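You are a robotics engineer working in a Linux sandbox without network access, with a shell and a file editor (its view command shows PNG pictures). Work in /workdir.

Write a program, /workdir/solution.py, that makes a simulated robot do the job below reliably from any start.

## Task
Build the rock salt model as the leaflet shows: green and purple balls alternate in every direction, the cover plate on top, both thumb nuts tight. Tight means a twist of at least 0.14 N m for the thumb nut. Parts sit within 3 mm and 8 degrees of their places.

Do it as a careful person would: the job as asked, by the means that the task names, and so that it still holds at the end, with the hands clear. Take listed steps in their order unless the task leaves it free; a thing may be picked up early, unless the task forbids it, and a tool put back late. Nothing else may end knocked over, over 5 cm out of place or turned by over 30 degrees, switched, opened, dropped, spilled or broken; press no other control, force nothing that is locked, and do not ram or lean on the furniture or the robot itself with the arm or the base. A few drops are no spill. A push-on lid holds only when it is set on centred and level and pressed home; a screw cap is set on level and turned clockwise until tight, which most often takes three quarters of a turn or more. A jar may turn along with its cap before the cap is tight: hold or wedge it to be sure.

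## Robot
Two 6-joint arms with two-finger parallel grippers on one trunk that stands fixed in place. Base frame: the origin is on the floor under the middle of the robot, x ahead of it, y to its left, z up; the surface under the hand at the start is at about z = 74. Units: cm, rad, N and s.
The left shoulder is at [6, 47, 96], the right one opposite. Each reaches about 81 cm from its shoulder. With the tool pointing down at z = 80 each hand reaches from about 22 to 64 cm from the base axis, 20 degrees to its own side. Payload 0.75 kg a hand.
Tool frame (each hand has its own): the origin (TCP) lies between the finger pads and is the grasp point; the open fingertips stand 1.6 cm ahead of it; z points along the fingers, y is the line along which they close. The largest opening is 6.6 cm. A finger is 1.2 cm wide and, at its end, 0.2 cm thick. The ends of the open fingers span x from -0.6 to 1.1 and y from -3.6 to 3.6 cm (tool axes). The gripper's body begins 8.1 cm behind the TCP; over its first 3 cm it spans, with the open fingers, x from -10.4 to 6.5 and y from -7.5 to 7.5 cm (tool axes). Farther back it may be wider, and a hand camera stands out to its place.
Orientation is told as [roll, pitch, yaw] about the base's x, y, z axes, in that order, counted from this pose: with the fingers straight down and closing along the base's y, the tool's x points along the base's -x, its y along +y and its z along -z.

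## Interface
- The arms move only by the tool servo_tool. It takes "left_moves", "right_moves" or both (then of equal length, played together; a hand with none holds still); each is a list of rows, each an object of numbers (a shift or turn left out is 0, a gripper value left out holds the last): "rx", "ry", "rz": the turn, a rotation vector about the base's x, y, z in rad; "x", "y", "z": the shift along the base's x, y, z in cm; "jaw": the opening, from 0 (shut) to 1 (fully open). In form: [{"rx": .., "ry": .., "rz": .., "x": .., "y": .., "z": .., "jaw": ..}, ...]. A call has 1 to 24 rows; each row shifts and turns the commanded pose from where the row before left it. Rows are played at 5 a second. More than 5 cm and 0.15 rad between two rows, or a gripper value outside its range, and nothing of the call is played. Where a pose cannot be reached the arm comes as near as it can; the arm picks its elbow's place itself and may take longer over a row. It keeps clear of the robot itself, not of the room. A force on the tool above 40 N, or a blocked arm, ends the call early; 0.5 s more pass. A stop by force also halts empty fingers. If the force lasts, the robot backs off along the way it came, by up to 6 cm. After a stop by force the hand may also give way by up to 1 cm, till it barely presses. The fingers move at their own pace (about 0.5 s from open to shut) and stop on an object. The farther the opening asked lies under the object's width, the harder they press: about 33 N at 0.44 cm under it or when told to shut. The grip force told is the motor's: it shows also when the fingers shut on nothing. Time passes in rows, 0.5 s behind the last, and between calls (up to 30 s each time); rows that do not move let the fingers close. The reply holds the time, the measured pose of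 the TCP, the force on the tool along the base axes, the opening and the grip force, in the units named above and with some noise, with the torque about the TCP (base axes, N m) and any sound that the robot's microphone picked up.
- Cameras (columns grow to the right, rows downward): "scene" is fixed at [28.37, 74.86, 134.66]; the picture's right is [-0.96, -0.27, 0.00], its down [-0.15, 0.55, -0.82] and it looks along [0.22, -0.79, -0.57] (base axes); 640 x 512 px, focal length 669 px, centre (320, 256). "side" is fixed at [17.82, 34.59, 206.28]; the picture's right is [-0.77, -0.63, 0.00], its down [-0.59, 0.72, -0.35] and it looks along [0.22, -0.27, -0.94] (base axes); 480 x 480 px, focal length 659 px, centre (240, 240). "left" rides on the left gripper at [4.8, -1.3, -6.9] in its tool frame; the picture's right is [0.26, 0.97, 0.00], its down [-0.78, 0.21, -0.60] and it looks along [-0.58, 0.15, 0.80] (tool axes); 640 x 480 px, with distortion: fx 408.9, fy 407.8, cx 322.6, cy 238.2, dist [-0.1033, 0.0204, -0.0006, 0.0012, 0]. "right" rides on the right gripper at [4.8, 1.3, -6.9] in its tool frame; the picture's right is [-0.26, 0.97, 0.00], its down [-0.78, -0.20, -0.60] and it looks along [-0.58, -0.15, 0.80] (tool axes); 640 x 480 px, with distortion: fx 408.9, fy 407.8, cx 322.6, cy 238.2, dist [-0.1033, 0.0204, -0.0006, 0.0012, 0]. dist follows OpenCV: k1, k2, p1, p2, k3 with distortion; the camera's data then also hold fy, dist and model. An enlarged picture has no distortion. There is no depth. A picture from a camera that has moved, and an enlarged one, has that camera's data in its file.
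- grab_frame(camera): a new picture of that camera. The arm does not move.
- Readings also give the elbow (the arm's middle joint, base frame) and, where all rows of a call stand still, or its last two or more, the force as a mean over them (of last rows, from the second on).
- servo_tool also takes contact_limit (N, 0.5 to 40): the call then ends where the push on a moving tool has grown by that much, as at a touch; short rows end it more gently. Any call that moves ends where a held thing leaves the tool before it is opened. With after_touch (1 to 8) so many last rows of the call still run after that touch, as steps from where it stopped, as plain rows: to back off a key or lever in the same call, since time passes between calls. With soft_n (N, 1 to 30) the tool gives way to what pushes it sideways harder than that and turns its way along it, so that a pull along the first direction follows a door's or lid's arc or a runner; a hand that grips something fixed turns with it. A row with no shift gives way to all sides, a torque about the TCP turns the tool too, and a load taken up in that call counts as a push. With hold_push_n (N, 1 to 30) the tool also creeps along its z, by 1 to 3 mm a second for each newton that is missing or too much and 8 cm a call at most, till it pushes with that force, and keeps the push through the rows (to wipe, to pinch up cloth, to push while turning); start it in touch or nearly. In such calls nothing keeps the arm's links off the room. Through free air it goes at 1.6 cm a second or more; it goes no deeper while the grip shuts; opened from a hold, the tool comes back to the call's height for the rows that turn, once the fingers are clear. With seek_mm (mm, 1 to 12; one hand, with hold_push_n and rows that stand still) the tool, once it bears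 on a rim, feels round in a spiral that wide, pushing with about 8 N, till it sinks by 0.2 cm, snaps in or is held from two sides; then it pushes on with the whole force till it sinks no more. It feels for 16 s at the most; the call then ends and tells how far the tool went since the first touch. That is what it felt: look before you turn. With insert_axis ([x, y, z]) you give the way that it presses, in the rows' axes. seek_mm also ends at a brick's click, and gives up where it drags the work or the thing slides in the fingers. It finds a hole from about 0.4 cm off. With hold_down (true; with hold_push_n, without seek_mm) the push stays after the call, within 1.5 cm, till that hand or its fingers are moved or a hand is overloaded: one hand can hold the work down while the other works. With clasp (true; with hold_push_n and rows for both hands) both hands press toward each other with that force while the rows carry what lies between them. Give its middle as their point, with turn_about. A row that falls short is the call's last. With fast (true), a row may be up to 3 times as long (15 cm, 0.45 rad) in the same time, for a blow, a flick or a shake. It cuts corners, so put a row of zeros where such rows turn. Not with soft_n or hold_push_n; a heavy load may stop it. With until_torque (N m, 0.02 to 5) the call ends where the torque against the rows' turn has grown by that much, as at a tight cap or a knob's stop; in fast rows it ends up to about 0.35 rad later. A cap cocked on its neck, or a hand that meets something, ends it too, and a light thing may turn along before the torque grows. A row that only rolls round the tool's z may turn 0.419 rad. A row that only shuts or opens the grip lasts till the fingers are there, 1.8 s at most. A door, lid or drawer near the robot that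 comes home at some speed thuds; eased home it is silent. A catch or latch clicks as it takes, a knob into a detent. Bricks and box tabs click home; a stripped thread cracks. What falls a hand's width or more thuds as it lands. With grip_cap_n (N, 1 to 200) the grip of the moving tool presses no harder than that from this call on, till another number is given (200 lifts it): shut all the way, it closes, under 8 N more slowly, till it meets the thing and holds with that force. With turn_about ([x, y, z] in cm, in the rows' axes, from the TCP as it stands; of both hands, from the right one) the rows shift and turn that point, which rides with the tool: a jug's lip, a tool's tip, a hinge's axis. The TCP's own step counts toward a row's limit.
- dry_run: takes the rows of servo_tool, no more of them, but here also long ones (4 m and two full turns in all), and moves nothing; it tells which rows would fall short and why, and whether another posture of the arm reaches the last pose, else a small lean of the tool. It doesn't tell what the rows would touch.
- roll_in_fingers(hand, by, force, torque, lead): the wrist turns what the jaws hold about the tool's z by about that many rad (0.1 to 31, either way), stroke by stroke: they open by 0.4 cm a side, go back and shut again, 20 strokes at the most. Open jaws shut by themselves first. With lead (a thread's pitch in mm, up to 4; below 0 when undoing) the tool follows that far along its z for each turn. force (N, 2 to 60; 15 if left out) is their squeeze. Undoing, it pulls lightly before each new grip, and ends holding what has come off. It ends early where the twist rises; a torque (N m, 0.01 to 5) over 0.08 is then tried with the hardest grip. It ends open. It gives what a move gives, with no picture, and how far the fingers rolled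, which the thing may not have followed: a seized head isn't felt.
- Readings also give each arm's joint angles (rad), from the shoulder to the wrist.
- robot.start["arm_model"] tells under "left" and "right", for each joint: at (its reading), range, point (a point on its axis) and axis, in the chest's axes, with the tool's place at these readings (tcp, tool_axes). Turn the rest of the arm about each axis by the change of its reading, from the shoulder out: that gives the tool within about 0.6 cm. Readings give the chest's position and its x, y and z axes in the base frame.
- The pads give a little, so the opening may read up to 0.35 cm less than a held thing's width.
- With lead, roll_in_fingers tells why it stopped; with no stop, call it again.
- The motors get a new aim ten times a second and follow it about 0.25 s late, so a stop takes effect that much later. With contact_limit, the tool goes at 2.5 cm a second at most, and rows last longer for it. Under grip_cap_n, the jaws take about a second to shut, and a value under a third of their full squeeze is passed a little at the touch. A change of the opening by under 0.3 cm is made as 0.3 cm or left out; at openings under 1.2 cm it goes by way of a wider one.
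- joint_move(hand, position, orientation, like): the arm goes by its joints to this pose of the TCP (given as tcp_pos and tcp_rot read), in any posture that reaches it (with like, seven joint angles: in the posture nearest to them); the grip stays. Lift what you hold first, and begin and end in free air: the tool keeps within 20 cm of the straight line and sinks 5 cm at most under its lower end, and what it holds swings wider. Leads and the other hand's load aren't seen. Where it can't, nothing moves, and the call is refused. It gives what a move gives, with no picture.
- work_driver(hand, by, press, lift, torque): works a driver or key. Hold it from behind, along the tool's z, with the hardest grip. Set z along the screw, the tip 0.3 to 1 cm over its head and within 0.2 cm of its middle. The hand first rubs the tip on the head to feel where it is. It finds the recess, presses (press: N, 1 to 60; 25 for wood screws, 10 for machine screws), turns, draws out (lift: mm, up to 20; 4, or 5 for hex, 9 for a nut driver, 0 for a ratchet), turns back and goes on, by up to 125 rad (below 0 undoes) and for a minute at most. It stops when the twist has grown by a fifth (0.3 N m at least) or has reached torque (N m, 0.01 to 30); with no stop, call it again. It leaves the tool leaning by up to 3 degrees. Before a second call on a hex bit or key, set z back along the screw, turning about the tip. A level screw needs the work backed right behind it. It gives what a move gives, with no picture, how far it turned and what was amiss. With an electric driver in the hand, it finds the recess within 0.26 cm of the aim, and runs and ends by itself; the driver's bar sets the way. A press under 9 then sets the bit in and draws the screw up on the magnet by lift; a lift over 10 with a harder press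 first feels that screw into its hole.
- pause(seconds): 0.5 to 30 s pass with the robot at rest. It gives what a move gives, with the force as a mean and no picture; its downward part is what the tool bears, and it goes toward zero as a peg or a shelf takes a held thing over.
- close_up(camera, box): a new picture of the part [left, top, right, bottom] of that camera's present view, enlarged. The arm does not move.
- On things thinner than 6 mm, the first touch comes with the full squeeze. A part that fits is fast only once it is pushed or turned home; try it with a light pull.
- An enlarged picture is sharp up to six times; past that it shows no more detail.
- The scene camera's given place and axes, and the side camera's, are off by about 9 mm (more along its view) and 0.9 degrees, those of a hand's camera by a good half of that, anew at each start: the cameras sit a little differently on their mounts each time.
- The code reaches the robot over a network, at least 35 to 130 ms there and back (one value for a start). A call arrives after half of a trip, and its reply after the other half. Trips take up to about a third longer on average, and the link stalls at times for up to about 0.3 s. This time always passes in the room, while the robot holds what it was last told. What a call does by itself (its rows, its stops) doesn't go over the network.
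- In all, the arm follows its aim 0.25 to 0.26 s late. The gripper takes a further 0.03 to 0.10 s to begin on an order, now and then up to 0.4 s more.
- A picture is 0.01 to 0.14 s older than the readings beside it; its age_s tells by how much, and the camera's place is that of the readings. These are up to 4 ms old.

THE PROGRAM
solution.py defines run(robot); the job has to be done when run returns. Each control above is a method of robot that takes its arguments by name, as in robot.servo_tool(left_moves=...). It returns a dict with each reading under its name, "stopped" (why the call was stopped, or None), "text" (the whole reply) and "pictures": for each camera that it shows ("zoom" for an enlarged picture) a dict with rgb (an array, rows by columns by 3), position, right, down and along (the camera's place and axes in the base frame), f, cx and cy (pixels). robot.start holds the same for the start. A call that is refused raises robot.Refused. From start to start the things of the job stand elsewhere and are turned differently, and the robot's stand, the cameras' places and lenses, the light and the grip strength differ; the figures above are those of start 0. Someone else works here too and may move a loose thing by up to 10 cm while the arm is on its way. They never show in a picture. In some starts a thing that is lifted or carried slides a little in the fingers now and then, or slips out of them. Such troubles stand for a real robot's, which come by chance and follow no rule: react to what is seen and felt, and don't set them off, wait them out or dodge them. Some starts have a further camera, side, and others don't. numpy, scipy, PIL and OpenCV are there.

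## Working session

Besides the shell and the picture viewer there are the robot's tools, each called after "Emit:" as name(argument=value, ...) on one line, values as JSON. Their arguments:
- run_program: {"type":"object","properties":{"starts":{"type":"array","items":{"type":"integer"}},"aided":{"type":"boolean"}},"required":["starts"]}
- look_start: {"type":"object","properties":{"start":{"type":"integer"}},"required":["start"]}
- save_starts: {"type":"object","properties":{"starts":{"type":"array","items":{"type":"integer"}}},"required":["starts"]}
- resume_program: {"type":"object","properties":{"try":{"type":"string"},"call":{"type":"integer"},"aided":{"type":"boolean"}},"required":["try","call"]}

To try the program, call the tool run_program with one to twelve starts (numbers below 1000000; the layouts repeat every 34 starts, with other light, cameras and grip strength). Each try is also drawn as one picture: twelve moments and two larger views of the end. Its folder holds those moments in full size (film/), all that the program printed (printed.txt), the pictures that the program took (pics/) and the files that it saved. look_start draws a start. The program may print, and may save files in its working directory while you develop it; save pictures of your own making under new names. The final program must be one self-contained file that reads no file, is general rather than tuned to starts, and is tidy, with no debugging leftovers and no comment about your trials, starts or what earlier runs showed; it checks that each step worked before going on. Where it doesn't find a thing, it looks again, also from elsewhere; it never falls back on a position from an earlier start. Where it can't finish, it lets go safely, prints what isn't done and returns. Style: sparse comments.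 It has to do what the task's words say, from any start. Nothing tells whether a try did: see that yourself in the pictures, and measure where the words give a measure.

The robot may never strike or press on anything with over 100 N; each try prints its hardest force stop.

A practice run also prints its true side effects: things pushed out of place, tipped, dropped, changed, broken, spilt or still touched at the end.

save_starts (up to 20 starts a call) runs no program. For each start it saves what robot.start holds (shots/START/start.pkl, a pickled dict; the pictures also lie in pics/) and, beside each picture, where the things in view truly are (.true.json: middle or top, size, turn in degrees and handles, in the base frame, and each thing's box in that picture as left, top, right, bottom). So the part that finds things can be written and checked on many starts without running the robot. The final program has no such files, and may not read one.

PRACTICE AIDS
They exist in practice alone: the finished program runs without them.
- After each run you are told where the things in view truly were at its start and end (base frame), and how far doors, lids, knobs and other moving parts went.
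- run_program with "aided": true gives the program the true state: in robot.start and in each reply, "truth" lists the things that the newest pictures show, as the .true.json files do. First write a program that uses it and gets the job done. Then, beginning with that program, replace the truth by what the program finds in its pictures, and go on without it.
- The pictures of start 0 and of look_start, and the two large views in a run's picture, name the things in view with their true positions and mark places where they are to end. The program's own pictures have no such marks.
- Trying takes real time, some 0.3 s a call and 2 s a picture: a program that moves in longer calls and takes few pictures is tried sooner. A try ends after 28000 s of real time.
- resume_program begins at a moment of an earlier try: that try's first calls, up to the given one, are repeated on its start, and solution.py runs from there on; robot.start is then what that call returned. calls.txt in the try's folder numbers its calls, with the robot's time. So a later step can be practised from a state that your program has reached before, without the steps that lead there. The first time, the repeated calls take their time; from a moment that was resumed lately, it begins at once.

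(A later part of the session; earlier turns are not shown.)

```bash
cd /workdir; ls; ls src dev; cat build.sh; wc -l src/*.py dev/hook.py dev/e2.py; cat src/10_arm.py
```

```text
__pycache__
build.sh
dev
pics
runs
shots
solution.py
src
start0
dev:
a.py
b.py
c.py
cal.pkl
e1.py
e2.py
e3.py
e4.py
hook.py
kin.py
lib0.py
m1.png
mont.py
o1.py
o2.py
o3.py
o4.py
o5.py
o6.py
o7.py
o8.py
o9.py
off.py
sets.pkl
t.png
tile.py
vis.py

src:
10_arm.py
20_view.py
25_things.py
30_balls.py
40_hand.py
#!/bin/bash
# usage: build.sh [dev files...]
cd /workdir; cat src/*.py "$@" > solution.py; python3 -m py_compile solution.py && echo built $(wc -l < solution.py) lines
  228 src/10_arm.py
   74 src/20_view.py
  102 src/25_things.py
   82 src/30_balls.py
  196 src/40_hand.py
   33 dev/hook.py
  129 dev/e2.py
  844 total
"""Builds the rock salt model: twelve balls, the cover plate and two thumb nuts. Units: cm, rad, N."""
import itertools

import cv2
import numpy as np
from scipy.spatial.transform import Rotation

DEG = np.pi / 180
UP = np.array([0., 0., 1.])
TOOL_DOWN = np.diag([-1., 1., -1.])
MAX_GAP = 6.6


class Failed(Exception):
    pass


def unit(v):
    v = np.asarray(v, float)
    return v / (np.linalg.norm(v, axis=-1, keepdims=True) + 1e-12)


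def norm(v):
    return np.linalg.norm(v, axis=-1)


def rot(vector):
    return Rotation.from_rotvec(vector).as_matrix()


def rotvec(matrix):
    return Rotation.from_matrix(matrix).as_rotvec()


def wrap(angle, period=2 * np.pi):
    return (angle + period / 2) % period - period / 2


def heading(azimuth):
    return np.array([np.cos(azimuth), np.sin(azimuth), 0.])


def attitude(azimuth, tilt):
    """Tool axes with a level closing line and the fingers leaning from straight down toward azimuth."""
    return rot(UP * azimuth) @ rot([0, -tilt, 0]) @ TOOL_DOWN


def apply(matrix, vector):
    return (matrix @ vector[..., None])[..., 0]


def solve(residuals, x, robust, rounds=12):
    """Least squares in which the first `robust` residuals may be outliers."""
    for turn in range(rounds):
        r = residuals(x)
        J = np.array([residuals(x + step) - r for step in np.eye(len(x)) * 1e-5]).T / 1e-5
        weights = np.ones(len(r))
        scale = max(1.5, 2 * np.median(np.abs(r[:robust]))) * max(1, 4 - turn)
        weights[:robust] = 1 / (1 + (r[:robust] / scale) ** 2)
        step = np.linalg.solve(J.T @ (J * weights[:, None]), J.T @ (weights * r))
        x = x - step
        if turn > 2 and np.abs(J @ step).max() < .05:
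            break
    return x


class Arm:
    """One arm. Poses are true ones: the joint readings corrected by the calibration `cal`."""

    JOINTS = [0, 1, 3, 4, 5, 6]
    SLACK = np.array([3.5, 12, 7, 2, 2, 5]) * 1e-3
    RUN_UP = np.array([5, 8, 9, 12, 12, 14]) * 1e-3
    # joint offsets, sag of three joints, shift and lean of the base, shift and turn of the camera
    CAL_SIGMA = np.r_[[.03] * 3, [.05] * 3, .012, .006, .004, [.3] * 3, [.003] * 2, [.6] * 3, [.008] * 3]

    def __init__(self, robot, side):
        self.robot, self.side = robot, side
        start = robot.start
        model = start["arm_model"][side]
        chest, origin = np.array(start["chest axes"]).T, np.array(start["chest position"])
        self.zero = np.array(model["at"])[self.JOINTS]
        self.limits = np.array(model["range"])[self.JOINTS]
        self.axes = unit(np.array(model["axis"])[self.JOINTS] @ chest.T)
        self.points = np.array(model["point"])[self.JOINTS] @ chest.T + origin
        self.home = chest @ model["tcp"] + origin, rot(rotvec(chest @ np.array(model["tool_axes"]).T))
        self.shoulder = self.points[1]
        self.sign = np.sign(self.shoulder[1])
        self.cal = np.zeros(len(self.CAL_SIGMA))
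        self.drag = np.zeros(6)
        self.read(start)
        camera = View(start["pictures"][side])
        p, R = self.forward(self.q)
        self.mount = R.T @ (camera.p - p), R.T @ camera.R

    def forward(self, q, jacobian=False):
        q = np.asarray(q, float)
        R, t = np.eye(3), np.zeros(3)
        axes, points = [], []
        for i, (axis, point) in enumerate(zip(self.axes, self.points)):
            axes.append(R @ axis)
            points.append(R @ point + t)
            turn = rot((q[..., i] - self.zero[i])[..., None] * axis)
            t = t + apply(R, point - turn @ point)
            R = R @ turn
        p, R = R @ self.home[0] + t, R @ self.home[1]
        if not jacobian:
            return p, R
        return p, R, np.r_[np.cross(axes, p - np.array(points)).T, np.array(axes).T]

    def true(self, q, cal=None):
        cal = self.cal if cal is None else cal
        q = np.asarray(q, float)
        pitch = np.cumsum(q[..., [1, 2, 4]], axis=-1)
        sag = np.zeros_like(q)
        sag[..., 4] = np.cos(pitch[..., 2] - 1.57)
        sag[..., 2] = .8 * np.cos(pitch[..., 1] - 1.57) + .3 * sag[..., 4]
        sag[..., 1] = .5 * np.sin(pitch[..., 0] + .2) + .6 * sag[..., 2]
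        p, R = self.forward(q + cal[:6] + sag * [0, cal[6], cal[7], 0, cal[8], 0])
        lean = rot(np.r_[cal[12:14], 0])
        return (p - self.shoulder) @ lean.T + self.shoulder + cal[9:12], lean @ R

    def eye(self, cal=None):
        """The hand camera's place and axes in the tool frame."""
        cal = self.cal if cal is None else cal
        return self.mount[0] + cal[14:17], self.mount[1] @ rot(cal[17:20])

    def inverse(self, p, R, q=None, model=None):
        q = np.array(self.q if q is None else q)
        for _ in range(40):
            at, axes = (model or self.true)(q)
            J = self.forward(q, True)[2] * np.array([1, 1, 1, 20, 20, 20])[:, None]
            miss = np.r_[p - at, 20 * rotvec(R @ axes.T)]
            if norm(miss) < 2e-3:
                break
            step = np.linalg.solve(J.T @ J + .02 * np.eye(6), J.T @ miss)
            q += step * min(1, .3 / (np.abs(step).max() + 1e-12))
        return q

    def stretch(self, p, R):
        return norm(p - 20 * R[:, 2] - self.shoulder)

    def bearing(self, p):
        return np.arctan2(p[1] - self.shoulder[1], p[0] - self.shoulder[0])

    def read(self, reply):
        side = self.side
        self.reply = reply
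        R = Rotation.from_euler("xyz", reply[side + "_tcp_rot"]).as_matrix() @ TOOL_DOWN
        joints = np.array(reply[side + "_joint angles"])[self.JOINTS]
        self.q = self.inverse(np.array(reply[side + "_tcp_pos"]), R, joints, self.forward)
        self.gap = reply[side + "_finger_gap"]
        self.force = np.array(reply[side + "_contact_force"])

    def pose(self):
        return self.true(self.q)

    def follow(self, path, gap=None, hold=False, **options):
        """Moves along the joint readings `path`, each aim ahead by its joint's dead band. Returns why it stopped."""
        aims, last = [self.q + self.drag], self.q
        for q in path:
            moves = (np.abs(q - last) > 1.5e-3) & (not hold)
            self.drag = np.where(moves, np.sign(q - last) * self.SLACK, self.drag)
            last = np.where(moves, q, last)
            aims.append(q + self.drag)
        p, R = self.forward(np.array(aims))
        rows = []
        for i in range(len(path)):
            step = np.r_[p[i + 1] - p[i], rotvec(R[i + 1] @ R[i].T)]
            parts = int(max(norm(step[:3]) / 4.9, norm(step[3:]) / .147)) + 1
            rows += [dict(zip(("x", "y", "z", "rx", "ry", "rz"), (step / parts).tolist())) for _ in range(parts)]
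        if gap is not None:
            rows[0]["jaw"] = float(np.clip(gap / MAX_GAP, 0, 1))
        for i in range(0, len(rows), 24):
            self.read(self.robot.servo_tool(**{self.side + "_moves": rows[i:i + 24]}, **options))
            if self.reply["stopped"]:
                self.drag = np.zeros(6)
                return self.reply["stopped"]

    def jaws(self, gap, force=None):
        options = {"grip_cap_n": force} if force else {}
        rows = [{"jaw": float(np.clip(gap / MAX_GAP, 0, 1))}]
        self.read(self.robot.servo_tool(**{self.side + "_moves": rows}, **options))

    def posture(self, p, R):
        """Joint readings for a pose, with the wrist bent forward."""
        azimuth = self.bearing(p - 20 * R[:, 2])
        waist = self.zero[0] + self.axes[0, 2] * (azimuth - self.bearing(self.home[0]))
        wrist = self.inverse(p - 20 * R[:, 2] - 20 * UP, attitude(azimuth, 0), [waist, .5, 1.6, 0, 1, 0])
        forearm = self.true(wrist * [1, 1, 1, 0, 0, 0])[1]
        bend = forearm.T @ R[:, 2]
        roll = np.arctan2(-bend[1], bend[0]) * np.sign(self.axes[3] @ (self.points[4] - self.points[2]))
        q = self.inverse(p, R, np.r_[wrist[:3], -roll, np.arccos(min(bend[2], 1)), roll])
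        q[[3, 5]] = wrap(q[[3, 5]])
        return q

    def line(self, p, R, start=None, pace=3.):
        """Joint readings along a straight move that eases in and out. The wrist's joints turn evenly."""
        q = first = self.q if start is None else start
        last = self.posture(p, R)
        p0, R0 = self.true(first)
        rows = max(norm(p - p0) / pace, norm(rotvec(R @ R0.T)) / .13, np.abs(last - first).max() / .2)
        path = []
        for t in (1 - np.cos(np.linspace(0, np.pi, int(1.4 * rows) + 3)[1:])) / 2:
            q = first + t * (last - first)
            for _ in range(3):
                J = self.forward(q, True)[2][:3, :3]
                q[:3] += np.linalg.solve(J.T @ J + .1 * np.eye(3), J.T @ (p0 + t * (p - p0) - self.true(q)[0]))
            path.append(q)
        return path

    def move(self, p, R=None, pace=3., **options):
        return self.follow(self.line(np.asarray(p, float), self.pose()[1] if R is None else R, pace=pace), **options)

    def line_up(self, grip, goal, R, tolerance, tries=6):
        """Brings the tool's point `grip` to `goal`, every joint arriving the way it goes on when the tool sinks."""
        q = self.posture(goal - R @ grip, R)
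        way = np.where(self.posture(goal - R @ grip - UP, R) - q > -1e-3, 1, -1)
        for _ in range(tries):
            self.follow([q - way * self.RUN_UP * share for share in (1, 1, 1, .6, .25, 0)])
            p, axes = self.pose()
            miss = p + axes @ grip - goal
            if norm(miss * [1, 1, .5]) < tolerance:
                break
        return miss

    def sink(self, depth, pace=.5, **options):
        p, R = self.pose()
        return self.follow(self.line(p - UP * depth, R, pace=pace), hold=True, **options)
```

```bash
cd /workdir; cat src/20_view.py src/25_things.py src/30_balls.py
```

```text
class View:
    """A picture with its camera's lens, place `p` and axes `R`."""

    def __init__(self, picture):
        self.image = np.asarray(picture["rgb"], np.float32)
        self.height, self.width = self.image.shape[:2]
        self.f = picture["f"]
        self.lens = np.array([[self.f, 0, picture["cx"] - .5],
                              [0, picture.get("fy", self.f), picture["cy"] - .5], [0, 0, 1]])
        self.dist = np.array(picture.get("dist", np.zeros(5)), float)
        self.p = np.array(picture["position"], float)
        self.R = rot(rotvec(np.c_[picture["right"], picture["down"], picture["along"]]))

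    def rays(self, pixels):
        flat = cv2.undistortPointsIter(np.asarray(pixels, float).reshape(-1, 1, 2), self.lens, self.dist,
                                       None, None, (3, 20, 1e-7)).reshape(-1, 2)
        return unit(np.c_[flat, np.ones(len(flat))])

    def pixels(self, local):
        """Pixels of points in the camera's frame."""
        depth = np.maximum(local[..., 2], 1e-3)
        x, y = local[..., 0] / depth, local[..., 1] / depth
        k1, k2, p1, p2, k3 = self.dist
        r = np.minimum(x * x + y * y, 2.)
        gain = 1 + r * (k1 + r * (k2 + r * k3))
        u = x * gain + 2 * p1 * x * y + p2 * (r + 2 * x * x)
        v = y * gain + p1 * (r + 2 * y * y) + 2 * p2 * x * y
        return np.stack([self.lens[0, 0] * u + self.lens[0, 2], self.lens[1, 1] * v + self.lens[1, 2]], -1)

    def local(self, points):
        return (np.asarray(points, float) - self.p) @ self.R

    def project(self, points):
        return self.pixels(self.local(points))

    def inside(self, pixels, margin=2):
        u, v = pixels[..., 0], pixels[..., 1]
        return (u > margin) & (v > margin) & (u < self.width - 1 - margin) & (v < self.height - 1 - margin)

    def sample(self, pixels, image=None):
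        image = self.image if image is None else image
        grid = np.clip(pixels, -9, 9999).astype(np.float32).reshape(-1, pixels.shape[-2], 2)
        values = cv2.remap(image, grid, None, cv2.INTER_LINEAR, borderMode=cv2.BORDER_REPLICATE)
        return values.reshape(pixels.shape[:-1] + image.shape[2:])

    def across(self, local, tangents):
        """Pixels of edge points and the direction across each edge."""
        pixels = self.pixels(local)
        along = unit(self.pixels(local + .01 * tangents) - pixels)
        return pixels, along[..., ::-1] * [-1, 1]

    def step(self, pixels, normals, width):
        """Change of the log colour across edges."""
        return np.log((self.sample(pixels + width * normals) + 15) / (self.sample(pixels - width * normals) + 15))

    def snap(self, pixels, normals, reach, rising=False):
        """How far along its normal the strongest edge lies from each pixel, and whether there is one."""
        offsets = np.arange(-reach - 1.5, reach + 1.51, .5)
        lines = pixels + offsets[:, None, None] * normals
        profile = sum(self.sample(lines + k * normals[:, ::-1] * [1, -1]) for k in (-1, 0, 1)) / 3
        slope = profile[2:] - profile[:-2]
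        slope = np.maximum(slope.mean(-1), 0) if rising else norm(slope) / 1.7
        offsets = offsets[1:-1, None]
        best = (slope * (1 - .4 * (offsets / (reach + 1)) ** 2)).argmax(0)
        peak = slope[best, np.arange(len(best))]
        weights = np.maximum(slope - .6 * peak, 0) * (np.abs(offsets - offsets[best, 0]) <= 2)
        shift = (weights * offsets).sum(0) / (weights.sum(0) + 1e-9)
        return shift, (peak > 2.5) & (np.abs(shift) < reach) & self.inside(lines[0]) & self.inside(lines[-1])

    def planes(self, pixels, normals):
        """Normals of the planes through the camera that hold the edges at these pixels."""
        return unit(np.cross(self.rays(pixels), self.rays(pixels + normals[:, ::-1] * [1, -1])))


def segment(a, b, count, margin=.12):
    a, b = np.array(a, float), np.array(b, float)
    return np.c_[a + np.linspace(margin, 1 - margin, count)[:, None] * (b - a), np.tile(unit(b - a), (count, 1))]


def circle(centre, radius, count):
    turn = np.arange(count) * 2 * np.pi / count
    spokes = np.c_[np.cos(turn), np.sin(turn), np.zeros(count)]
    return np.c_[centre + radius * spokes, np.cross(UP, spokes)]


def flanks(foot, height, radius, eye, count):
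    """The two sides of an upright cylinder as seen from `eye`."""
    toward = (eye - foot) * [1, 1, 0]
    share = min(radius / norm(toward), 1)
    side = np.cross(UP, unit(toward)) * np.sqrt(1 - share ** 2)
    feet = [foot + radius * (share * unit(toward) + sign * side) for sign in (1, -1)]
    return np.r_[segment(feet[0], feet[0] + UP * height, count, .05),
                 segment(feet[1] + UP * height, feet[1], count, .05)]


def finger_edges(gap):
    """The fingertips' outline in the tool frame; each tangent runs with the finger on the same side."""
    corners = np.array([[1.527, 1.755, -2], [.815, .193, 1.555], [.815, -.006, 1.555],
                        [-.167, -.006, 1.552], [-1.457, .356, -2]]) + [0, gap / 2, 0]
    edges = np.r_[segment(*corners[:2], 8), segment(*corners[2:4], 6, .15), segment(*corners[3:], 8)]
    return np.r_[edges, edges * [1, -1, 1, -1, 1, -1]]


class Thing:
    """Something upright. `pose` is its place and its turn; `rest` is the place's height over the table."""

    rest = 0.

    def __init__(self, place, turn=0.):
        self.pose = np.r_[place, turn]

    @property
    def p(self):
        return self.pose[:3]

    @property
    def R(self):
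        return rot(UP * self.pose[3])

    def world(self, points):
        return np.asarray(points, float) @ self.R.T + self.p


class Ball(Thing):
    RADIUS = {"green": 2.04, "purple": 1.195}
    HALF_HEIGHT = {"green": 1.98, "purple": 1.08}
    BOARD = 1.2

    def __init__(self, colour, place):
        super().__init__(place)
        self.colour, self.radius = colour, self.RADIUS[colour]
        self.rest = self.BOARD + self.HALF_HEIGHT[colour]


class Stand(Thing):
    """Its place is the middle of the base's top. Threaded rods stand on the diagonal x = y."""

    rest = 1.7
    HALF, PITCH, ROD = 6., 3.355, .243
    COLLAR, COLLAR_HEIGHT = .605, 1.
    THREAD, THREAD_TIP, PLAIN_TIP = 10.75, 12.05, 11.22
    CORNERS = [(1, 1), (-1, -1), (-1, 1), (1, -1)]

    def __init__(self, place, turn):
        super().__init__(place, turn)
        self.stacks = {corner: [] for corner in self.CORNERS}

    def foot(self, corner):
        return np.r_[np.array(corner) * self.PITCH / 2, 0]

    def tip(self, corner):
        return self.foot(corner) + UP * (self.THREAD_TIP if corner[0] == corner[1] else self.PLAIN_TIP)

    def seat(self, corner, level):
        """Where the centre of a ball belongs."""
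        return self.foot(corner) + UP * (Ball.HALF_HEIGHT["green"] + level * self.PITCH)

    def obstacles(self):
        return [(self.world(self.seat(corner, level)), Ball.RADIUS[colour] + .15)
                for corner, stack in self.stacks.items() for level, colour in enumerate(stack)]

    def edges(self, eye):
        square = self.HALF * np.array([[1, 1, 0], [-1, 1, 0], [-1, -1, 0], [1, -1, 0]])
        edges = [segment(a, b, 10) for a, b in zip(square, np.roll(square, -1, 0)) if (eye - a) @ (a + b) < 0]
        for corner in self.CORNERS:
            foot = self.foot(corner)
            edges.append(flanks(foot + UP * 2, self.THREAD - 2, self.ROD, eye, 14))
            if corner[0] == corner[1]:
                rim = circle(foot + UP * self.THREAD, self.ROD, 16)
                edges.append(rim[unit(rim[:, :2] - foot[:2]) @ unit(eye[:2] - foot[:2]) > .6])
            elif not self.stacks[corner]:
                rim = circle(foot + UP * self.COLLAR_HEIGHT, self.COLLAR, 16)
                edges.append(rim[unit(rim[:, :2] - foot[:2]) @ unit(eye[:2] - foot[:2]) > -.7])
        return np.concatenate(edges)


def colour_mask(view, colour):
    r, g, b = cv2.split(cv2.GaussianBlur(view.image, (0, 0), 1.))
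    if colour == "green":
        return (g - np.maximum(r, b) > .2 * (g + 12)) & (g - r > .36 * (g + 12))
    return (b - g > .27 * (b + 12)) & (r - g > .06 * (b + 12)) & (b > r)


def cone(rays):
    """Axis and half angle of the cone through these rays."""
    axis = np.linalg.lstsq(rays, np.ones(len(rays)), rcond=None)[0]
    return unit(axis), np.arccos(min(1 / norm(axis), 1))


def around(axis, count):
    first = unit(np.cross(axis, [.1, 1, 0]))
    turn = np.arange(count)[:, None] * 2 * np.pi / count
    return np.cos(turn) * first + np.sin(turn) * np.cross(axis, first)


def search_ball(view, axis, angle):
    """The cone near a rough one whose outline shows best."""
    spokes = around(axis, 48)
    step = max(.016 * angle, .8 / view.f)
    grid = np.mgrid[-7:8, -7:8, -3:11].reshape(3, -1).T * step
    offsets = np.arange(-15, 22) * step
    lines = view.pixels(axis + np.tan(angle + offsets)[:, None, None] * spokes)
    contrast = norm(view.step(lines, unit(lines[-1] - lines[0]), max(1, step * view.f)))
    contrast = np.minimum(contrast, .45) * view.inside(lines)
    shifts = grid[:, :2] @ spokes[[0, 12]]
    index = np.rint((shifts @ spokes.T + grid[:, 2:] - offsets[0]) / step).astype(int)
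    best = contrast[index, np.arange(48)].mean(1).argmax()
    return unit(axis + shifts[best]), angle + grid[best, 2]


def trace_ball(view, axis, angle, mask):
    """Sets a cone on a ball's outline. Returns it with the share of the outline seen, or None."""
    for reach in (2.5 + .01 * angle * view.f, 2):
        spokes = around(axis, 120)
        pixels = view.pixels(axis + np.tan(angle) * spokes)
        normals = unit(view.pixels(axis + np.tan(angle + .001) * spokes) - pixels)
        shift, good = view.snap(pixels, normals, reach)
        good &= view.sample(pixels - (2 + .2 * angle * view.f) * normals, mask) > .5
        rays, used = view.rays(pixels + shift[:, None] * normals), good
        for limit in (1.5, .9, .6):
            if used.sum() < 25:
                return None
            axis, angle = cone(rays[used])
            used = good & (np.abs(np.arccos(rays @ axis) - angle) < max(limit / view.f, .006 * angle))
    return axis, angle, used.mean()


def see_balls(view, colour):
    """Centres, in the camera's frame, of the balls of one colour, each with the share of its outline seen."""
    mask = colour_mask(view, colour).astype(np.uint8)
    random, found = np.random.default_rng(0), []
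    for contour in cv2.findContours(mask, cv2.RETR_EXTERNAL, cv2.CHAIN_APPROX_NONE)[0]:
        pixels = contour[view.inside(contour[:, 0], 1), 0]
        if len(pixels) < 20:
            continue
        rays = view.rays(pixels)
        for _ in range(5):
            if len(rays) < 20:
                break
            first, spread = random.integers(0, len(rays), (200, 1)), random.integers(5, len(rays) // 3, (200, 1))
            a, b, c = rays[(first + spread * np.arange(3)) % len(rays)].transpose(1, 0, 2)
            axes = unit(np.cross(b - a, c - a))
            axes *= np.sign(axes[:, 2:])
            angles = np.arccos(np.clip((axes * a).sum(1), -1, 1))
            size = angles * view.f
            off = np.abs(np.arccos(np.clip(axes @ rays.T, -1, 1)) - angles[:, None]) * view.f
            hits = off < 1 + .008 * np.minimum(size, 150)[:, None]
            score = hits.sum(1) * ((size > 5) & (angles < .45) & (hits.sum(1) > 1.4 * size))
            if score.max() < 15:
                break
            axis, angle = cone(rays[hits[score.argmax()]])
            rays = rays[rays @ axis < np.cos(angle + 3 / view.f)]
            ball = trace_ball(view, *search_ball(view, axis, angle), mask.astype(np.float32))
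            if ball and ball[2] > .3 and all(unit(other) @ ball[0] < np.cos(.3 * ball[1]) for other, _ in found):
                found.append((ball[0] * Ball.RADIUS[colour] / np.sin(ball[1]), ball[2]))
    return found
```

```bash
cd /workdir; cat src/40_hand.py; cat dev/hook.py dev/e2.py dev/off.py
```

```text
def marks(points, planes, weight, offset=0.):
    """Rows that each say: this point lies `offset` in front of this plane through the camera."""
    column = np.ones((len(planes), 1))
    return np.c_[column * points, planes, column * offset, column * np.reshape(weight, (-1, 1))]


def misfit(rows, local):
    return ((rows[:, 3:6] * local).sum(1) - rows[:, 6]) / norm(local) * rows[:, 7]


def ball_marks(view, centre, radius):
    bearing = marks(np.zeros(3), around(unit(centre), 4)[:2], view.f / .4)
    return np.r_[bearing, marks(np.zeros(3), unit(centre)[None], view.f * radius / norm(centre), norm(centre))]


class Hand(Arm):
    """An arm with its camera. It learns its calibration, and where things are, from its own pictures."""

    def __init__(self, robot, side):
        super().__init__(robot, side)
        self.table = 74.
        self.seen = []

    def place_camera(self, view):
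        (p, R), (eye, axes) = self.true(view.q), self.eye()
        view.p, view.R = p + R @ eye, R @ axes
        return view

    def look(self, box=None):
        if box is None:
            view = View(self.robot.grab_frame(camera=self.side)["pictures"][self.side])
        else:
            view = View(self.robot.close_up(camera=self.side, box=[int(v) for v in box])["pictures"]["zoom"])
        R = view.R @ self.mount[1].T
        view.q = self.q = self.inverse(view.p - R @ self.mount[0], R, model=self.forward)
        view.gap = self.gap
        return self.place_camera(view)

    def vantage(self, target, azimuth, tilt, distance, roll=0., rise=.25):
        """The pose from which the camera sees `target` clear of the fingers."""
        R = attitude(azimuth, tilt) @ rot(UP * roll)
        eye, axes = self.eye()
        return target - R @ (eye + distance * axes @ [0, -np.sin(rise), np.cos(rise)]), R

    def adjust(self):
        """Fits the calibration, the table's height and the things' places to all that was seen."""
        things = list({id(thing): thing for _, thing, _ in self.seen if thing}.values())
        joints = np.array([q for q, _, _ in self.seen])
        rows = np.concatenate([rows for _, _, rows in self.seen])
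        sighting = np.repeat(np.arange(len(self.seen)), [len(rows) for _, _, rows in self.seen])
        owner = np.array([things.index(thing) if thing else -1 for _, thing, _ in self.seen])[sighting]
        rests = np.array([thing.rest for thing in things])
        before = np.array([thing.pose for thing in things]).reshape(-1, 4)
        count = len(self.cal)

        def residuals(x):
            cal, table, poses = x[:count], x[count], x[count + 1:].reshape(-1, 4)
            (p, R), (eye, axes) = self.true(joints, cal), self.eye(cal)
            poses0 = np.r_[poses, np.zeros((1, 4))]
            world = apply(rot(poses0[:, 3:] * UP)[owner], rows[:, :3]) + poses0[owner, :3]
            tool = np.where(owner[:, None] < 0, rows[:, :3], ((world - p[sighting])[:, None] @ R[sighting])[:, 0])
            return np.r_[misfit(rows, (tool - eye) @ axes), cal / self.CAL_SIGMA, (table - 74) / .5,
                         (poses[:, 2] - table - rests) / .03, (poses - before).ravel() / 10]

        x = solve(residuals, np.r_[self.cal, self.table, before.ravel()], len(rows))
        self.cal, self.table = x[:count], x[count]
        for thing, pose in zip(things, x[count + 1:].reshape(-1, 4)):
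            thing.pose = pose
        return np.median(np.abs(residuals(x)[:len(rows)]))

    def note_fingers(self, view, search=False):
        edges = finger_edges(view.gap)
        eye, axes = self.eye()
        if search:
            grid = np.mgrid[-1.5:1.51:.1, -1.5:1.51:.1, -1.5:1.51:.1].reshape(3, -1).T
            pixels, normals = view.across((edges[:, :3] - eye - grid[:, None]) @ axes, edges[:, 3:] @ axes)
            score = np.clip(view.step(pixels, normals, 3).mean(-1), -.2, .6).mean(1)
            eye = eye + grid[score.argmax()]
        pixels, normals = view.across((edges[:, :3] - eye) @ axes, edges[:, 3:] @ axes)
        shift, good = view.snap(pixels, normals, 5, rising=True)
        good &= view.step(pixels + shift[:, None] * normals, normals, 3).mean(-1) > .3
        if good.sum() > 20:
            planes = view.planes(pixels + shift[:, None] * normals, normals)
            self.seen.append((view.q, None, marks(edges[good, :3], planes[good], view.f)))

    def spot_balls(self, view, slack):
        """The balls on the boards that a picture shows, each with its centre in the camera's frame."""
        found = []
        for colour in Ball.RADIUS:
            for centre, share in see_balls(view, colour):
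                ball, ray = Ball(colour, view.p + view.R @ centre), view.R @ centre
                drop = self.table + ball.rest - view.p[2]
                if share > .5 and abs(ray[2] - drop) < slack + .05 * abs(drop):
                    found.append((ball, centre))
        return found

    def note_balls(self, view, balls, slack):
        """Matches the balls in a picture to `balls`, which may all be off by `slack`, and adds the new ones."""
        found = [(ball, centre) for ball, centre in self.spot_balls(view, slack) if norm(centre) < 40]
        shifts = [known.p - ball.p for ball, _ in found for known in balls
                  if known.colour == ball.colour and norm(known.p - ball.p) < slack + 1.5]

        def twin(ball, shift):
            near = [known for known in balls if known.colour == ball.colour and norm(known.p - ball.p - shift) < 2.2]
            return near[0] if near else None

        shift = max(shifts, default=np.zeros(3),
                    key=lambda s: sum(bool(twin(ball, s)) for ball, _ in found) - .1 * norm(s))
        for ball, centre in found:
            known = twin(ball, shift)
            if not known:
                balls.append(ball)
            self.seen.append((view.q, known or ball, ball_marks(view, centre, ball.radius)))

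    def unhidden(self, view, local, obstacles=()):
        """Which points, in the camera's frame, are in the picture and not behind a finger or a sphere."""
        eye, axes = self.eye()
        rays = unit(local)
        free = view.inside(view.pixels(local), 6) & (rays[..., 2] > .6)
        edges = finger_edges(view.gap)[[0, 8, 14, 22, 30, 36]]
        planes = unit(np.cross(edges[:, :3] - eye, edges[:, 3:])) @ axes
        behind = rays @ planes.T < .012
        free &= ~behind[..., :3].all(-1) & ~behind[..., 3:].all(-1)
        for centre, radius in obstacles:
            centre = view.local(centre)
            along = np.minimum(rays @ centre, norm(local))
            free &= norm(along[..., None] * rays - centre) > radius
        return free

    def outline(self, view, thing, obstacles):
        edges = thing.edges((view.p - thing.p) @ thing.R)
        return edges[self.unhidden(view, view.local(thing.world(edges[:, :3])), obstacles)]

    def search(self, view, thing, span, step, turns=(0,), obstacles=()):
        """Shifts and turns a thing on the table to where its edges show best."""
        edges = self.outline(view, thing, obstacles)
        shifts = np.mgrid[-span:span + step / 2:step, -span:span + step / 2:step, 0:1].reshape(3, -1).T
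        width = max(1.5, .5 * step * view.f / norm(thing.p - view.p))
        best = -1, thing.pose
        for turn in turns if len(edges) else ():
            R = thing.R @ rot(UP * turn)
            local = view.local(edges[:, :3] @ R.T + thing.p + shifts[:, None])
            score = np.minimum(norm(view.step(*view.across(local, edges[:, 3:] @ R.T @ view.R), width)), .7).mean(1)
            if score.max() > best[0]:
                best = score.max(), thing.pose + np.r_[shifts[score.argmax()], turn]
        thing.pose = best[1]

    def trace(self, view, thing, reach, obstacles=()):
        edges = self.outline(view, thing, obstacles)
        if len(edges) < 12:
            return np.zeros((0, 8)), 12
        pixels, normals = view.across(view.local(thing.world(edges[:, :3])), edges[:, 3:] @ thing.R.T @ view.R)
        shift, good = view.snap(pixels, normals, reach)
        planes = view.planes(pixels + shift[:, None] * normals, normals)
        return marks(edges[good, :3], planes[good], min(view.f, 600)), len(edges)

    def fit(self, view, thing, sigma, obstacles=(), reaches=(5, 3, 2)):
        """Sets a thing on its edges in a picture. Returns the share of them that agree, and their marks."""
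        before = thing.pose.copy()

        def residuals(pose):
            local = view.local(rows[:, :3] @ rot(UP * pose[3]).T + pose[:3])
            return np.r_[misfit(rows, local), (pose - before) / sigma]

        for reach in reaches:
            rows, count = self.trace(view, thing, reach, obstacles)
            if len(rows) < 12:
                return 0., rows
            thing.pose = solve(residuals, thing.pose, len(rows), 5)
        return (np.abs(residuals(thing.pose)[:len(rows)]) < 1).sum() / count, rows

    def top_view(self, view, height, scale=.2):
        """The picture laid onto a level plane: its points, their colours and which of them show."""
        points = np.mgrid[25:85:scale, -45:45:scale, height:height + .5].reshape(3, round(60 / scale), -1)
        points = points.transpose(1, 2, 0)
        local = view.local(points)
        return points, view.sample(view.pixels(local)), self.unhidden(view, local) & (norm(local) < 50)

    def spot_stand(self, view):
        """Looks for the dark square of the stand's base and tells the rods apart by their bright threads."""
        points, colours, shown = self.top_view(view, self.table + Stand.rest)
        r, g, b = np.log(cv2.GaussianBlur(colours, (0, 0), 1.5) + 10).transpose(2, 0, 1)
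        green = g - (r + b) / 2
        dark = (g < np.median(g[shown]) - .12) & (green < np.percentile(green[shown], 70) - .07)
        votes = np.where(shown, np.where(dark, 1, -1), 0).astype(np.float32)
        offsets = np.mgrid[-10:10.1:.2, -10:10.1:.2].transpose(1, 2, 0)
        best = -1, None
        for turn in np.arange(-45, 45, 5) * DEG:
            reach = np.abs(offsets @ rot(UP * turn)[:2, :2]).max(-1)
            kernel = (reach < Stand.HALF) * 1. - ((reach > Stand.HALF + .4) & (reach < Stand.HALF + 2))
            score = cv2.filter2D(votes, -1, kernel / np.abs(kernel).sum(), borderType=cv2.BORDER_CONSTANT)
            if score.max() > best[0]:
                best = score.max(), Stand(points[np.unravel_index(score.argmax(), score.shape)], turn)
        return best


import pickle, time
np.set_printoptions(precision=2, suppress=True, linewidth=200, legacy='1.25')
LOG = open('log.txt', 'w')
SHOTS = []
def log(*a):
    print(*a, file=LOG, flush=True)
class Tap:
    def __init__(s, robot):
        s.robot = robot; s.start = robot.start; s.Refused = robot.Refused; s.n = 0; s.truth = robot.start.get('truth'); s.time = 0
    def __getattr__(s, name):
        def call(**kw):
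            r = getattr(s.robot, name)(**kw); s.n += 1
            if r.get('truth'): s.truth = r['truth']
            s.time = r.get('time_s', s.time); s.last = r
            if r.get('stopped'): log('  #%d STOP' % s.n, r['stopped'])
            if 'sound' in r.get('text', '').lower() or 'heard' in r.get('text', '').lower(): log('  #%d TEXT' % s.n, [l for l in r['text'].split('\n') if 'sound' in l.lower() or 'heard' in l.lower()])
            return r
        return call
def things(robot, name):
    t = robot.truth; t = t['things'] if isinstance(t, dict) else t
    return [x for x in t or [] if name in x['name']]
_look = Hand.look
def look(self, *a, **k):
    v = _look(self, *a, **k); v.n = self.robot.n
    pic = list(self.robot.last['pictures'].values())[0]
    SHOTS.append(dict(n=v.n, side=self.side, q=v.q, gap=v.gap, cal=self.cal.copy(), table=self.table, tag=getattr(self, 'tag', ''), truth=self.robot.truth,
                      pic={k: x for k, x in pic.items() if k != 'rgb'}))
    return v
Hand.look = look
def dump(robot, **more):
    pickle.dump(dict(start={k: v for k, v in robot.start.items() if k != 'pictures'}, pics={c: {k: x for k, x in p.items() if k != 'rgb'} for c, p in robot.start['pictures'].items()}, shots=SHOTS, **more), open('shots.pkl', 'wb'))


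def travel(hand, p, R, safe=92., **kw):
    p0, R0 = hand.pose(); path = []
    q = hand.q
    if p0[2] < safe - 1:
        path += hand.line(np.r_[p0[:2], safe], R0, q); q = path[-1]
    path += hand.line(np.r_[p[:2], max(p[2], safe)], R, q, 4.5); q = path[-1]
    if p[2] < safe: path += hand.line(p, R, q)
    hand.follow(path, **kw)

def calibrate(hand):
    balls = []
    hand.tag = 'cal'
    v = hand.look(); hand.note_fingers(v, True); hand.adjust()
    own = [b for b, _ in hand.spot_balls(hand.place_camera(v), 5) if b.p[1] * hand.sign > 0]
    centre = np.mean([b.p for b in own], 0); centre[2] = 77
    for i, (az, tilt, roll, d) in enumerate([(0, 5, 0, 27), (25, 15, -25, 24), (-35, 30, 0, 22), (-20, 5, 25, 21), (-45, 28, -20, 19), (35, 30, 25, 22)]):
        p, R = hand.vantage(centre, hand.bearing(centre) - hand.sign * az * DEG, tilt * DEG, d, roll * DEG)
        travel(hand, p, R, 84)
        v = hand.look(); hand.note_fingers(v); hand.note_balls(v, balls, 4 if i < 3 else 2)
        e = hand.adjust(); log('  cal', hand.q, hand.pose()[0] - p)
        centre = np.mean([b.p for b in balls if b.p[1] * hand.sign > 0], 0)
    hand.balls = [b for b in balls if b.p[1] * hand.sign > 0]; hand.centre = centre
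    S = np.array([51.5, 1, 76.]); st = None
    hand.tag = 'stand'
    for az, tilt, d, z in [(0, 15, 25, 3), (-25, 25, 20, 5), (0, 32, 14, 9), (-45, 40, 13, 10), (40, 40, 13, 10)]:
        p, R = hand.vantage(S + UP * z, hand.bearing(S) + az * DEG, tilt * DEG, d)
        p[2] = max(p[2], 90.5)
        travel(hand, p, R, 90); v = hand.look()
        if st is None:
            sc, st = hand.spot_stand(v); hand.search(v, st, .6, .1, np.arange(-4, 5) * DEG)
        hand.search(v, st, .3, .03); q, rows = hand.fit(v, st, [1, 1, .1, .1]); hand.seen.append((v.q, st, rows)); e = hand.adjust(); S = st.p
        log(' stand q %.2f e %.2f' % (q, e), st.pose)
    hand.stand = st
    log(hand.side, len(balls), 'err %.2f' % e, hand.cal[:9] / DEG, hand.cal[9:12], hand.cal[14:17], '%.2f' % hand.table)

def park(h):
    travel(h, np.r_[h.centre[:2] - 6 * heading(h.bearing(h.centre))[:2], 92], attitude(h.bearing(h.centre), .45))

def settle(h, point, goal, R, tol=.07, ztol=.25):
    for i in range(8):
        p0, R0 = h.pose(); e = p0 + R0 @ point - goal
        if norm(e[:2]) < tol and abs(e[2]) < ztol: break
        q = h.inverse(goal - R @ point, R)
        if i % 3 == 2:
            back = h.inverse(goal - R @ point + UP * .8 - .5 * R[:, 2] + .3 * R[:, 1], R)
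            h.follow([back] + h.line(goal - R @ point, R, back, .5))
        else:
            h.follow([q])
    log('  settle', i, e)

def held(h, v, colour, guess):
    eye, axes = h.eye()
    found = [(eye + axes @ c, s) for c, s in see_balls(v, colour)]
    found = [f for f in found if norm(f[0] - guess) < 1.5]
    return found[0] if found else (None, 0)

def tb(robot, p):
    t = min(things(robot, 'ball'), key=lambda t: norm(t['centre'] - p)); return t['centre'], t['tilt']

def ball_job(h, colour, corner):
    robot = h.robot; st = h.stand
    ball = min([b for b in h.balls if b.colour == colour], key=lambda b: norm(b.p - h.shoulder))
    h.balls.remove(ball)
    tip = st.world(st.tip(corner))
    tilt = next(t for t in np.arange(24, 45) * DEG if h.stretch(tip + UP * 4, attitude(h.bearing(tip), t)) < 57 and h.stretch(ball.p, attitude(h.bearing(ball.p), t)) < 56)
    grip = np.array([.3, 0, .95 if colour == 'purple' else .5])
    def cost(az):
        R = attitude(az, tilt); q = h.posture(ball.p, R)
        return .3 * abs(az) + 10 * max(0, .33 - q[4]) + max(0, h.stretch(ball.p, R) - 56) + max(0, abs(q[3]) - 1.8)
    az = min(np.arange(-60, 61, 5) * DEG, key=cost)
    R = attitude(az, tilt); log(h.side, colour, corner, 'az %d tilt %d' % (az / DEG, tilt / DEG), h.posture(ball.p, R))
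    h.tag = 'hover'
    travel(h, ball.p - R @ grip + UP * 4.5 - 1.5 * R[:, 2], R, 84 if h.pose()[0][1] * h.sign > 12 else 91, gap=2 * ball.radius + 1.3)
    v = h.look()
    found = [(b, c) for b, c in h.spot_balls(v, 1) if b.colour == colour]
    b, c = min(found, key=lambda f: norm(f[0].p - ball.p))
    log('  hover: seen-est', b.p - ball.p); ball.pose[:2] = (v.p + v.R @ c * (ball.p[2] - v.p[2]) / (v.R @ c)[2])[:2]
    h.move(ball.p - R @ grip, R, 1.5)
    settle(h, grip, ball.p, R, .12, .15)
    h.tag = 'grasp'
    v = h.look(); log('  before', held(h, v, colour, grip), h.pose()[1].T @ (ball.p - h.pose()[0]))
    h.read(robot.servo_tool(**{h.side + '_moves': [{'jaw': 0}]}, grip_cap_n=20))
    v = h.look(); log('  closed', held(h, v, colour, grip), h.gap, h.reply[h.side + '_grip_force'], tb(robot, ball.p))
    h.move(h.pose()[0] + UP * 3, R, 1.2)
    tip = st.world(st.tip(corner)); R = attitude(h.bearing(tip), tilt)
    goal = tip + UP * (Ball.HALF_HEIGHT[colour] + 1.2)
    travel(h, goal - R @ grip, R, 92.)
    h.tag = 'over'
    v = h.look(); g, s = held(h, v, colour, grip); p0, R0 = h.pose()
    before = st.pose.copy()
    q, rows = h.fit(v, st, [.2, .2, .03, .01], st.obstacles() + [(p0 + R0 @ g, ball.radius + .1)])
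    log('  over', g, s, 'q %.2f' % q, len(rows), st.pose - before, tb(robot, goal))
    tip = st.world(st.tip(corner)); st.pose = before
    goal = tip + UP * (Ball.HALF_HEIGHT[colour] + .4)
    settle(h, g, goal, R)
    v = h.look(); log('  aligned', tb(robot, goal))
    goal = tip - UP * (.2 if colour == 'green' else .6)
    h.move(goal - R @ g, R, .6)
    p0, R0 = h.pose(); h.tag = 'in'
    v = h.look(); log('  inserted', p0 + R0 @ g - goal, held(h, v, colour, grip), h.force, tb(robot, goal))
    h.read(robot.servo_tool(**{h.side + '_moves': [{'jaw': (2 * ball.radius + .8) / MAX_GAP}]}))
    h.tag = 'out'
    v = h.look(); log('  released', held(h, v, colour, grip), tb(robot, st.world(st.seat(corner, len(st.stacks[corner])))), h.reply['text'][-200:] if 'thud' in h.reply['text'] else '')
    st.stacks[corner].append(colour)
    h.move(h.pose()[0] + UP * 4 - R[:, 2], R)

def build_balls(robot):
    hands = {s: Hand(robot, s) for s in ('left', 'right')}
    for h in hands.values():
        calibrate(h); park(h)
    hands['right'].stand.stacks = hands['left'].stand.stacks
    for level in range(3):
        for threaded in ((False, True) if level == 0 else (True, False) if level == 1 else (False, True)):
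            for corner in Stand.CORNERS[:2] if threaded else Stand.CORNERS[2:]:
                h = hands['left' if corner[1] > 0 else 'right']
                ball_job(h, 'green' if threaded == (level != 1) else 'purple', corner); park(h)
    return hands

def run(robot):
    robot = Tap(robot)
    try:
        h = build_balls(robot)['right']
        P = np.array(things(robot, 'plate')[0]['centre']); h.tag = 'parts'
        for az, tilt, d in [(0, 15, 25), (-20, 30, 18), (0, 40, 14)]:
            p, R = h.vantage(P, h.bearing(P) + az * DEG, tilt * DEG, d); travel(h, p, R, 84); h.look()
    finally: dump(robot)
    print(robot.n, robot.time)
import sys,glob,pickle,json,time,numpy as np,cv2
sys.path.insert(0,'/workdir')
exec(''.join(open(f).read() for f in sorted(glob.glob('/workdir/src/*.py'))))
np.set_printoptions(precision=2, suppress=True, linewidth=200)
class Fake: pass
def load(run):
    d=pickle.load(open(f'/workdir/runs/{run}/shots.pkl','rb'))
    r=Fake();r.start=dict(d['start']);r.start['pictures']={c:dict(p,rgb=np.zeros((4,4,3))) for c,p in d['pics'].items()}
    d['hands']={s:Hand(r,s) for s in('left','right')};d['run']=run
    fs=sorted([f for f in glob.glob(f'/workdir/runs/{run}/pics/*.png') if '/000_' not in f and '_scene' not in f and '_side' not in f],key=lambda f:int(f.split('/')[-1].split('_')[0]))
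    assert len(fs)>=len(d['shots']),(len(fs),len(d['shots']))
    for s,f in zip(d['shots'],fs): s['file']=f
    return d
def view(d,s,cal=True):
    f=s['file']
    v=View(dict(s['pic'],rgb=cv2.imread(f)[:,:,::-1]));v.q=s['q'];v.gap=s['gap'];v.n=s['n']
    h=d['hands'][s['side']]
    if cal: h.cal=s['cal'].copy();h.table=s['table']
    h.q=v.q;h.gap=v.gap
    return h.place_camera(v)
def draw(v,pts=(),col=(0,0,255),im=None,text=None):
    im=(255*(v.image/255)**.8).astype(np.uint8)[:,:,::-1].copy() if im is None else im
    for u in pts:
        if np.abs(u).max()<3000: cv2.circle(im,tuple((u*16).round().astype(int)),16,col,-1,cv2.LINE_AA,4)
    if text: cv2.putText(im,text,(5,470),0,.7,(0,255,255),2)
    return im
def sheet(ims,n,f='/workdir/dev/t.png'):
    ims=list(ims)
    while len(ims)%n: ims.append(ims[0]*0)
    cv2.imwrite(f,np.vstack([np.hstack(ims[i:i+n]) for i in range(0,len(ims),n)]))
```

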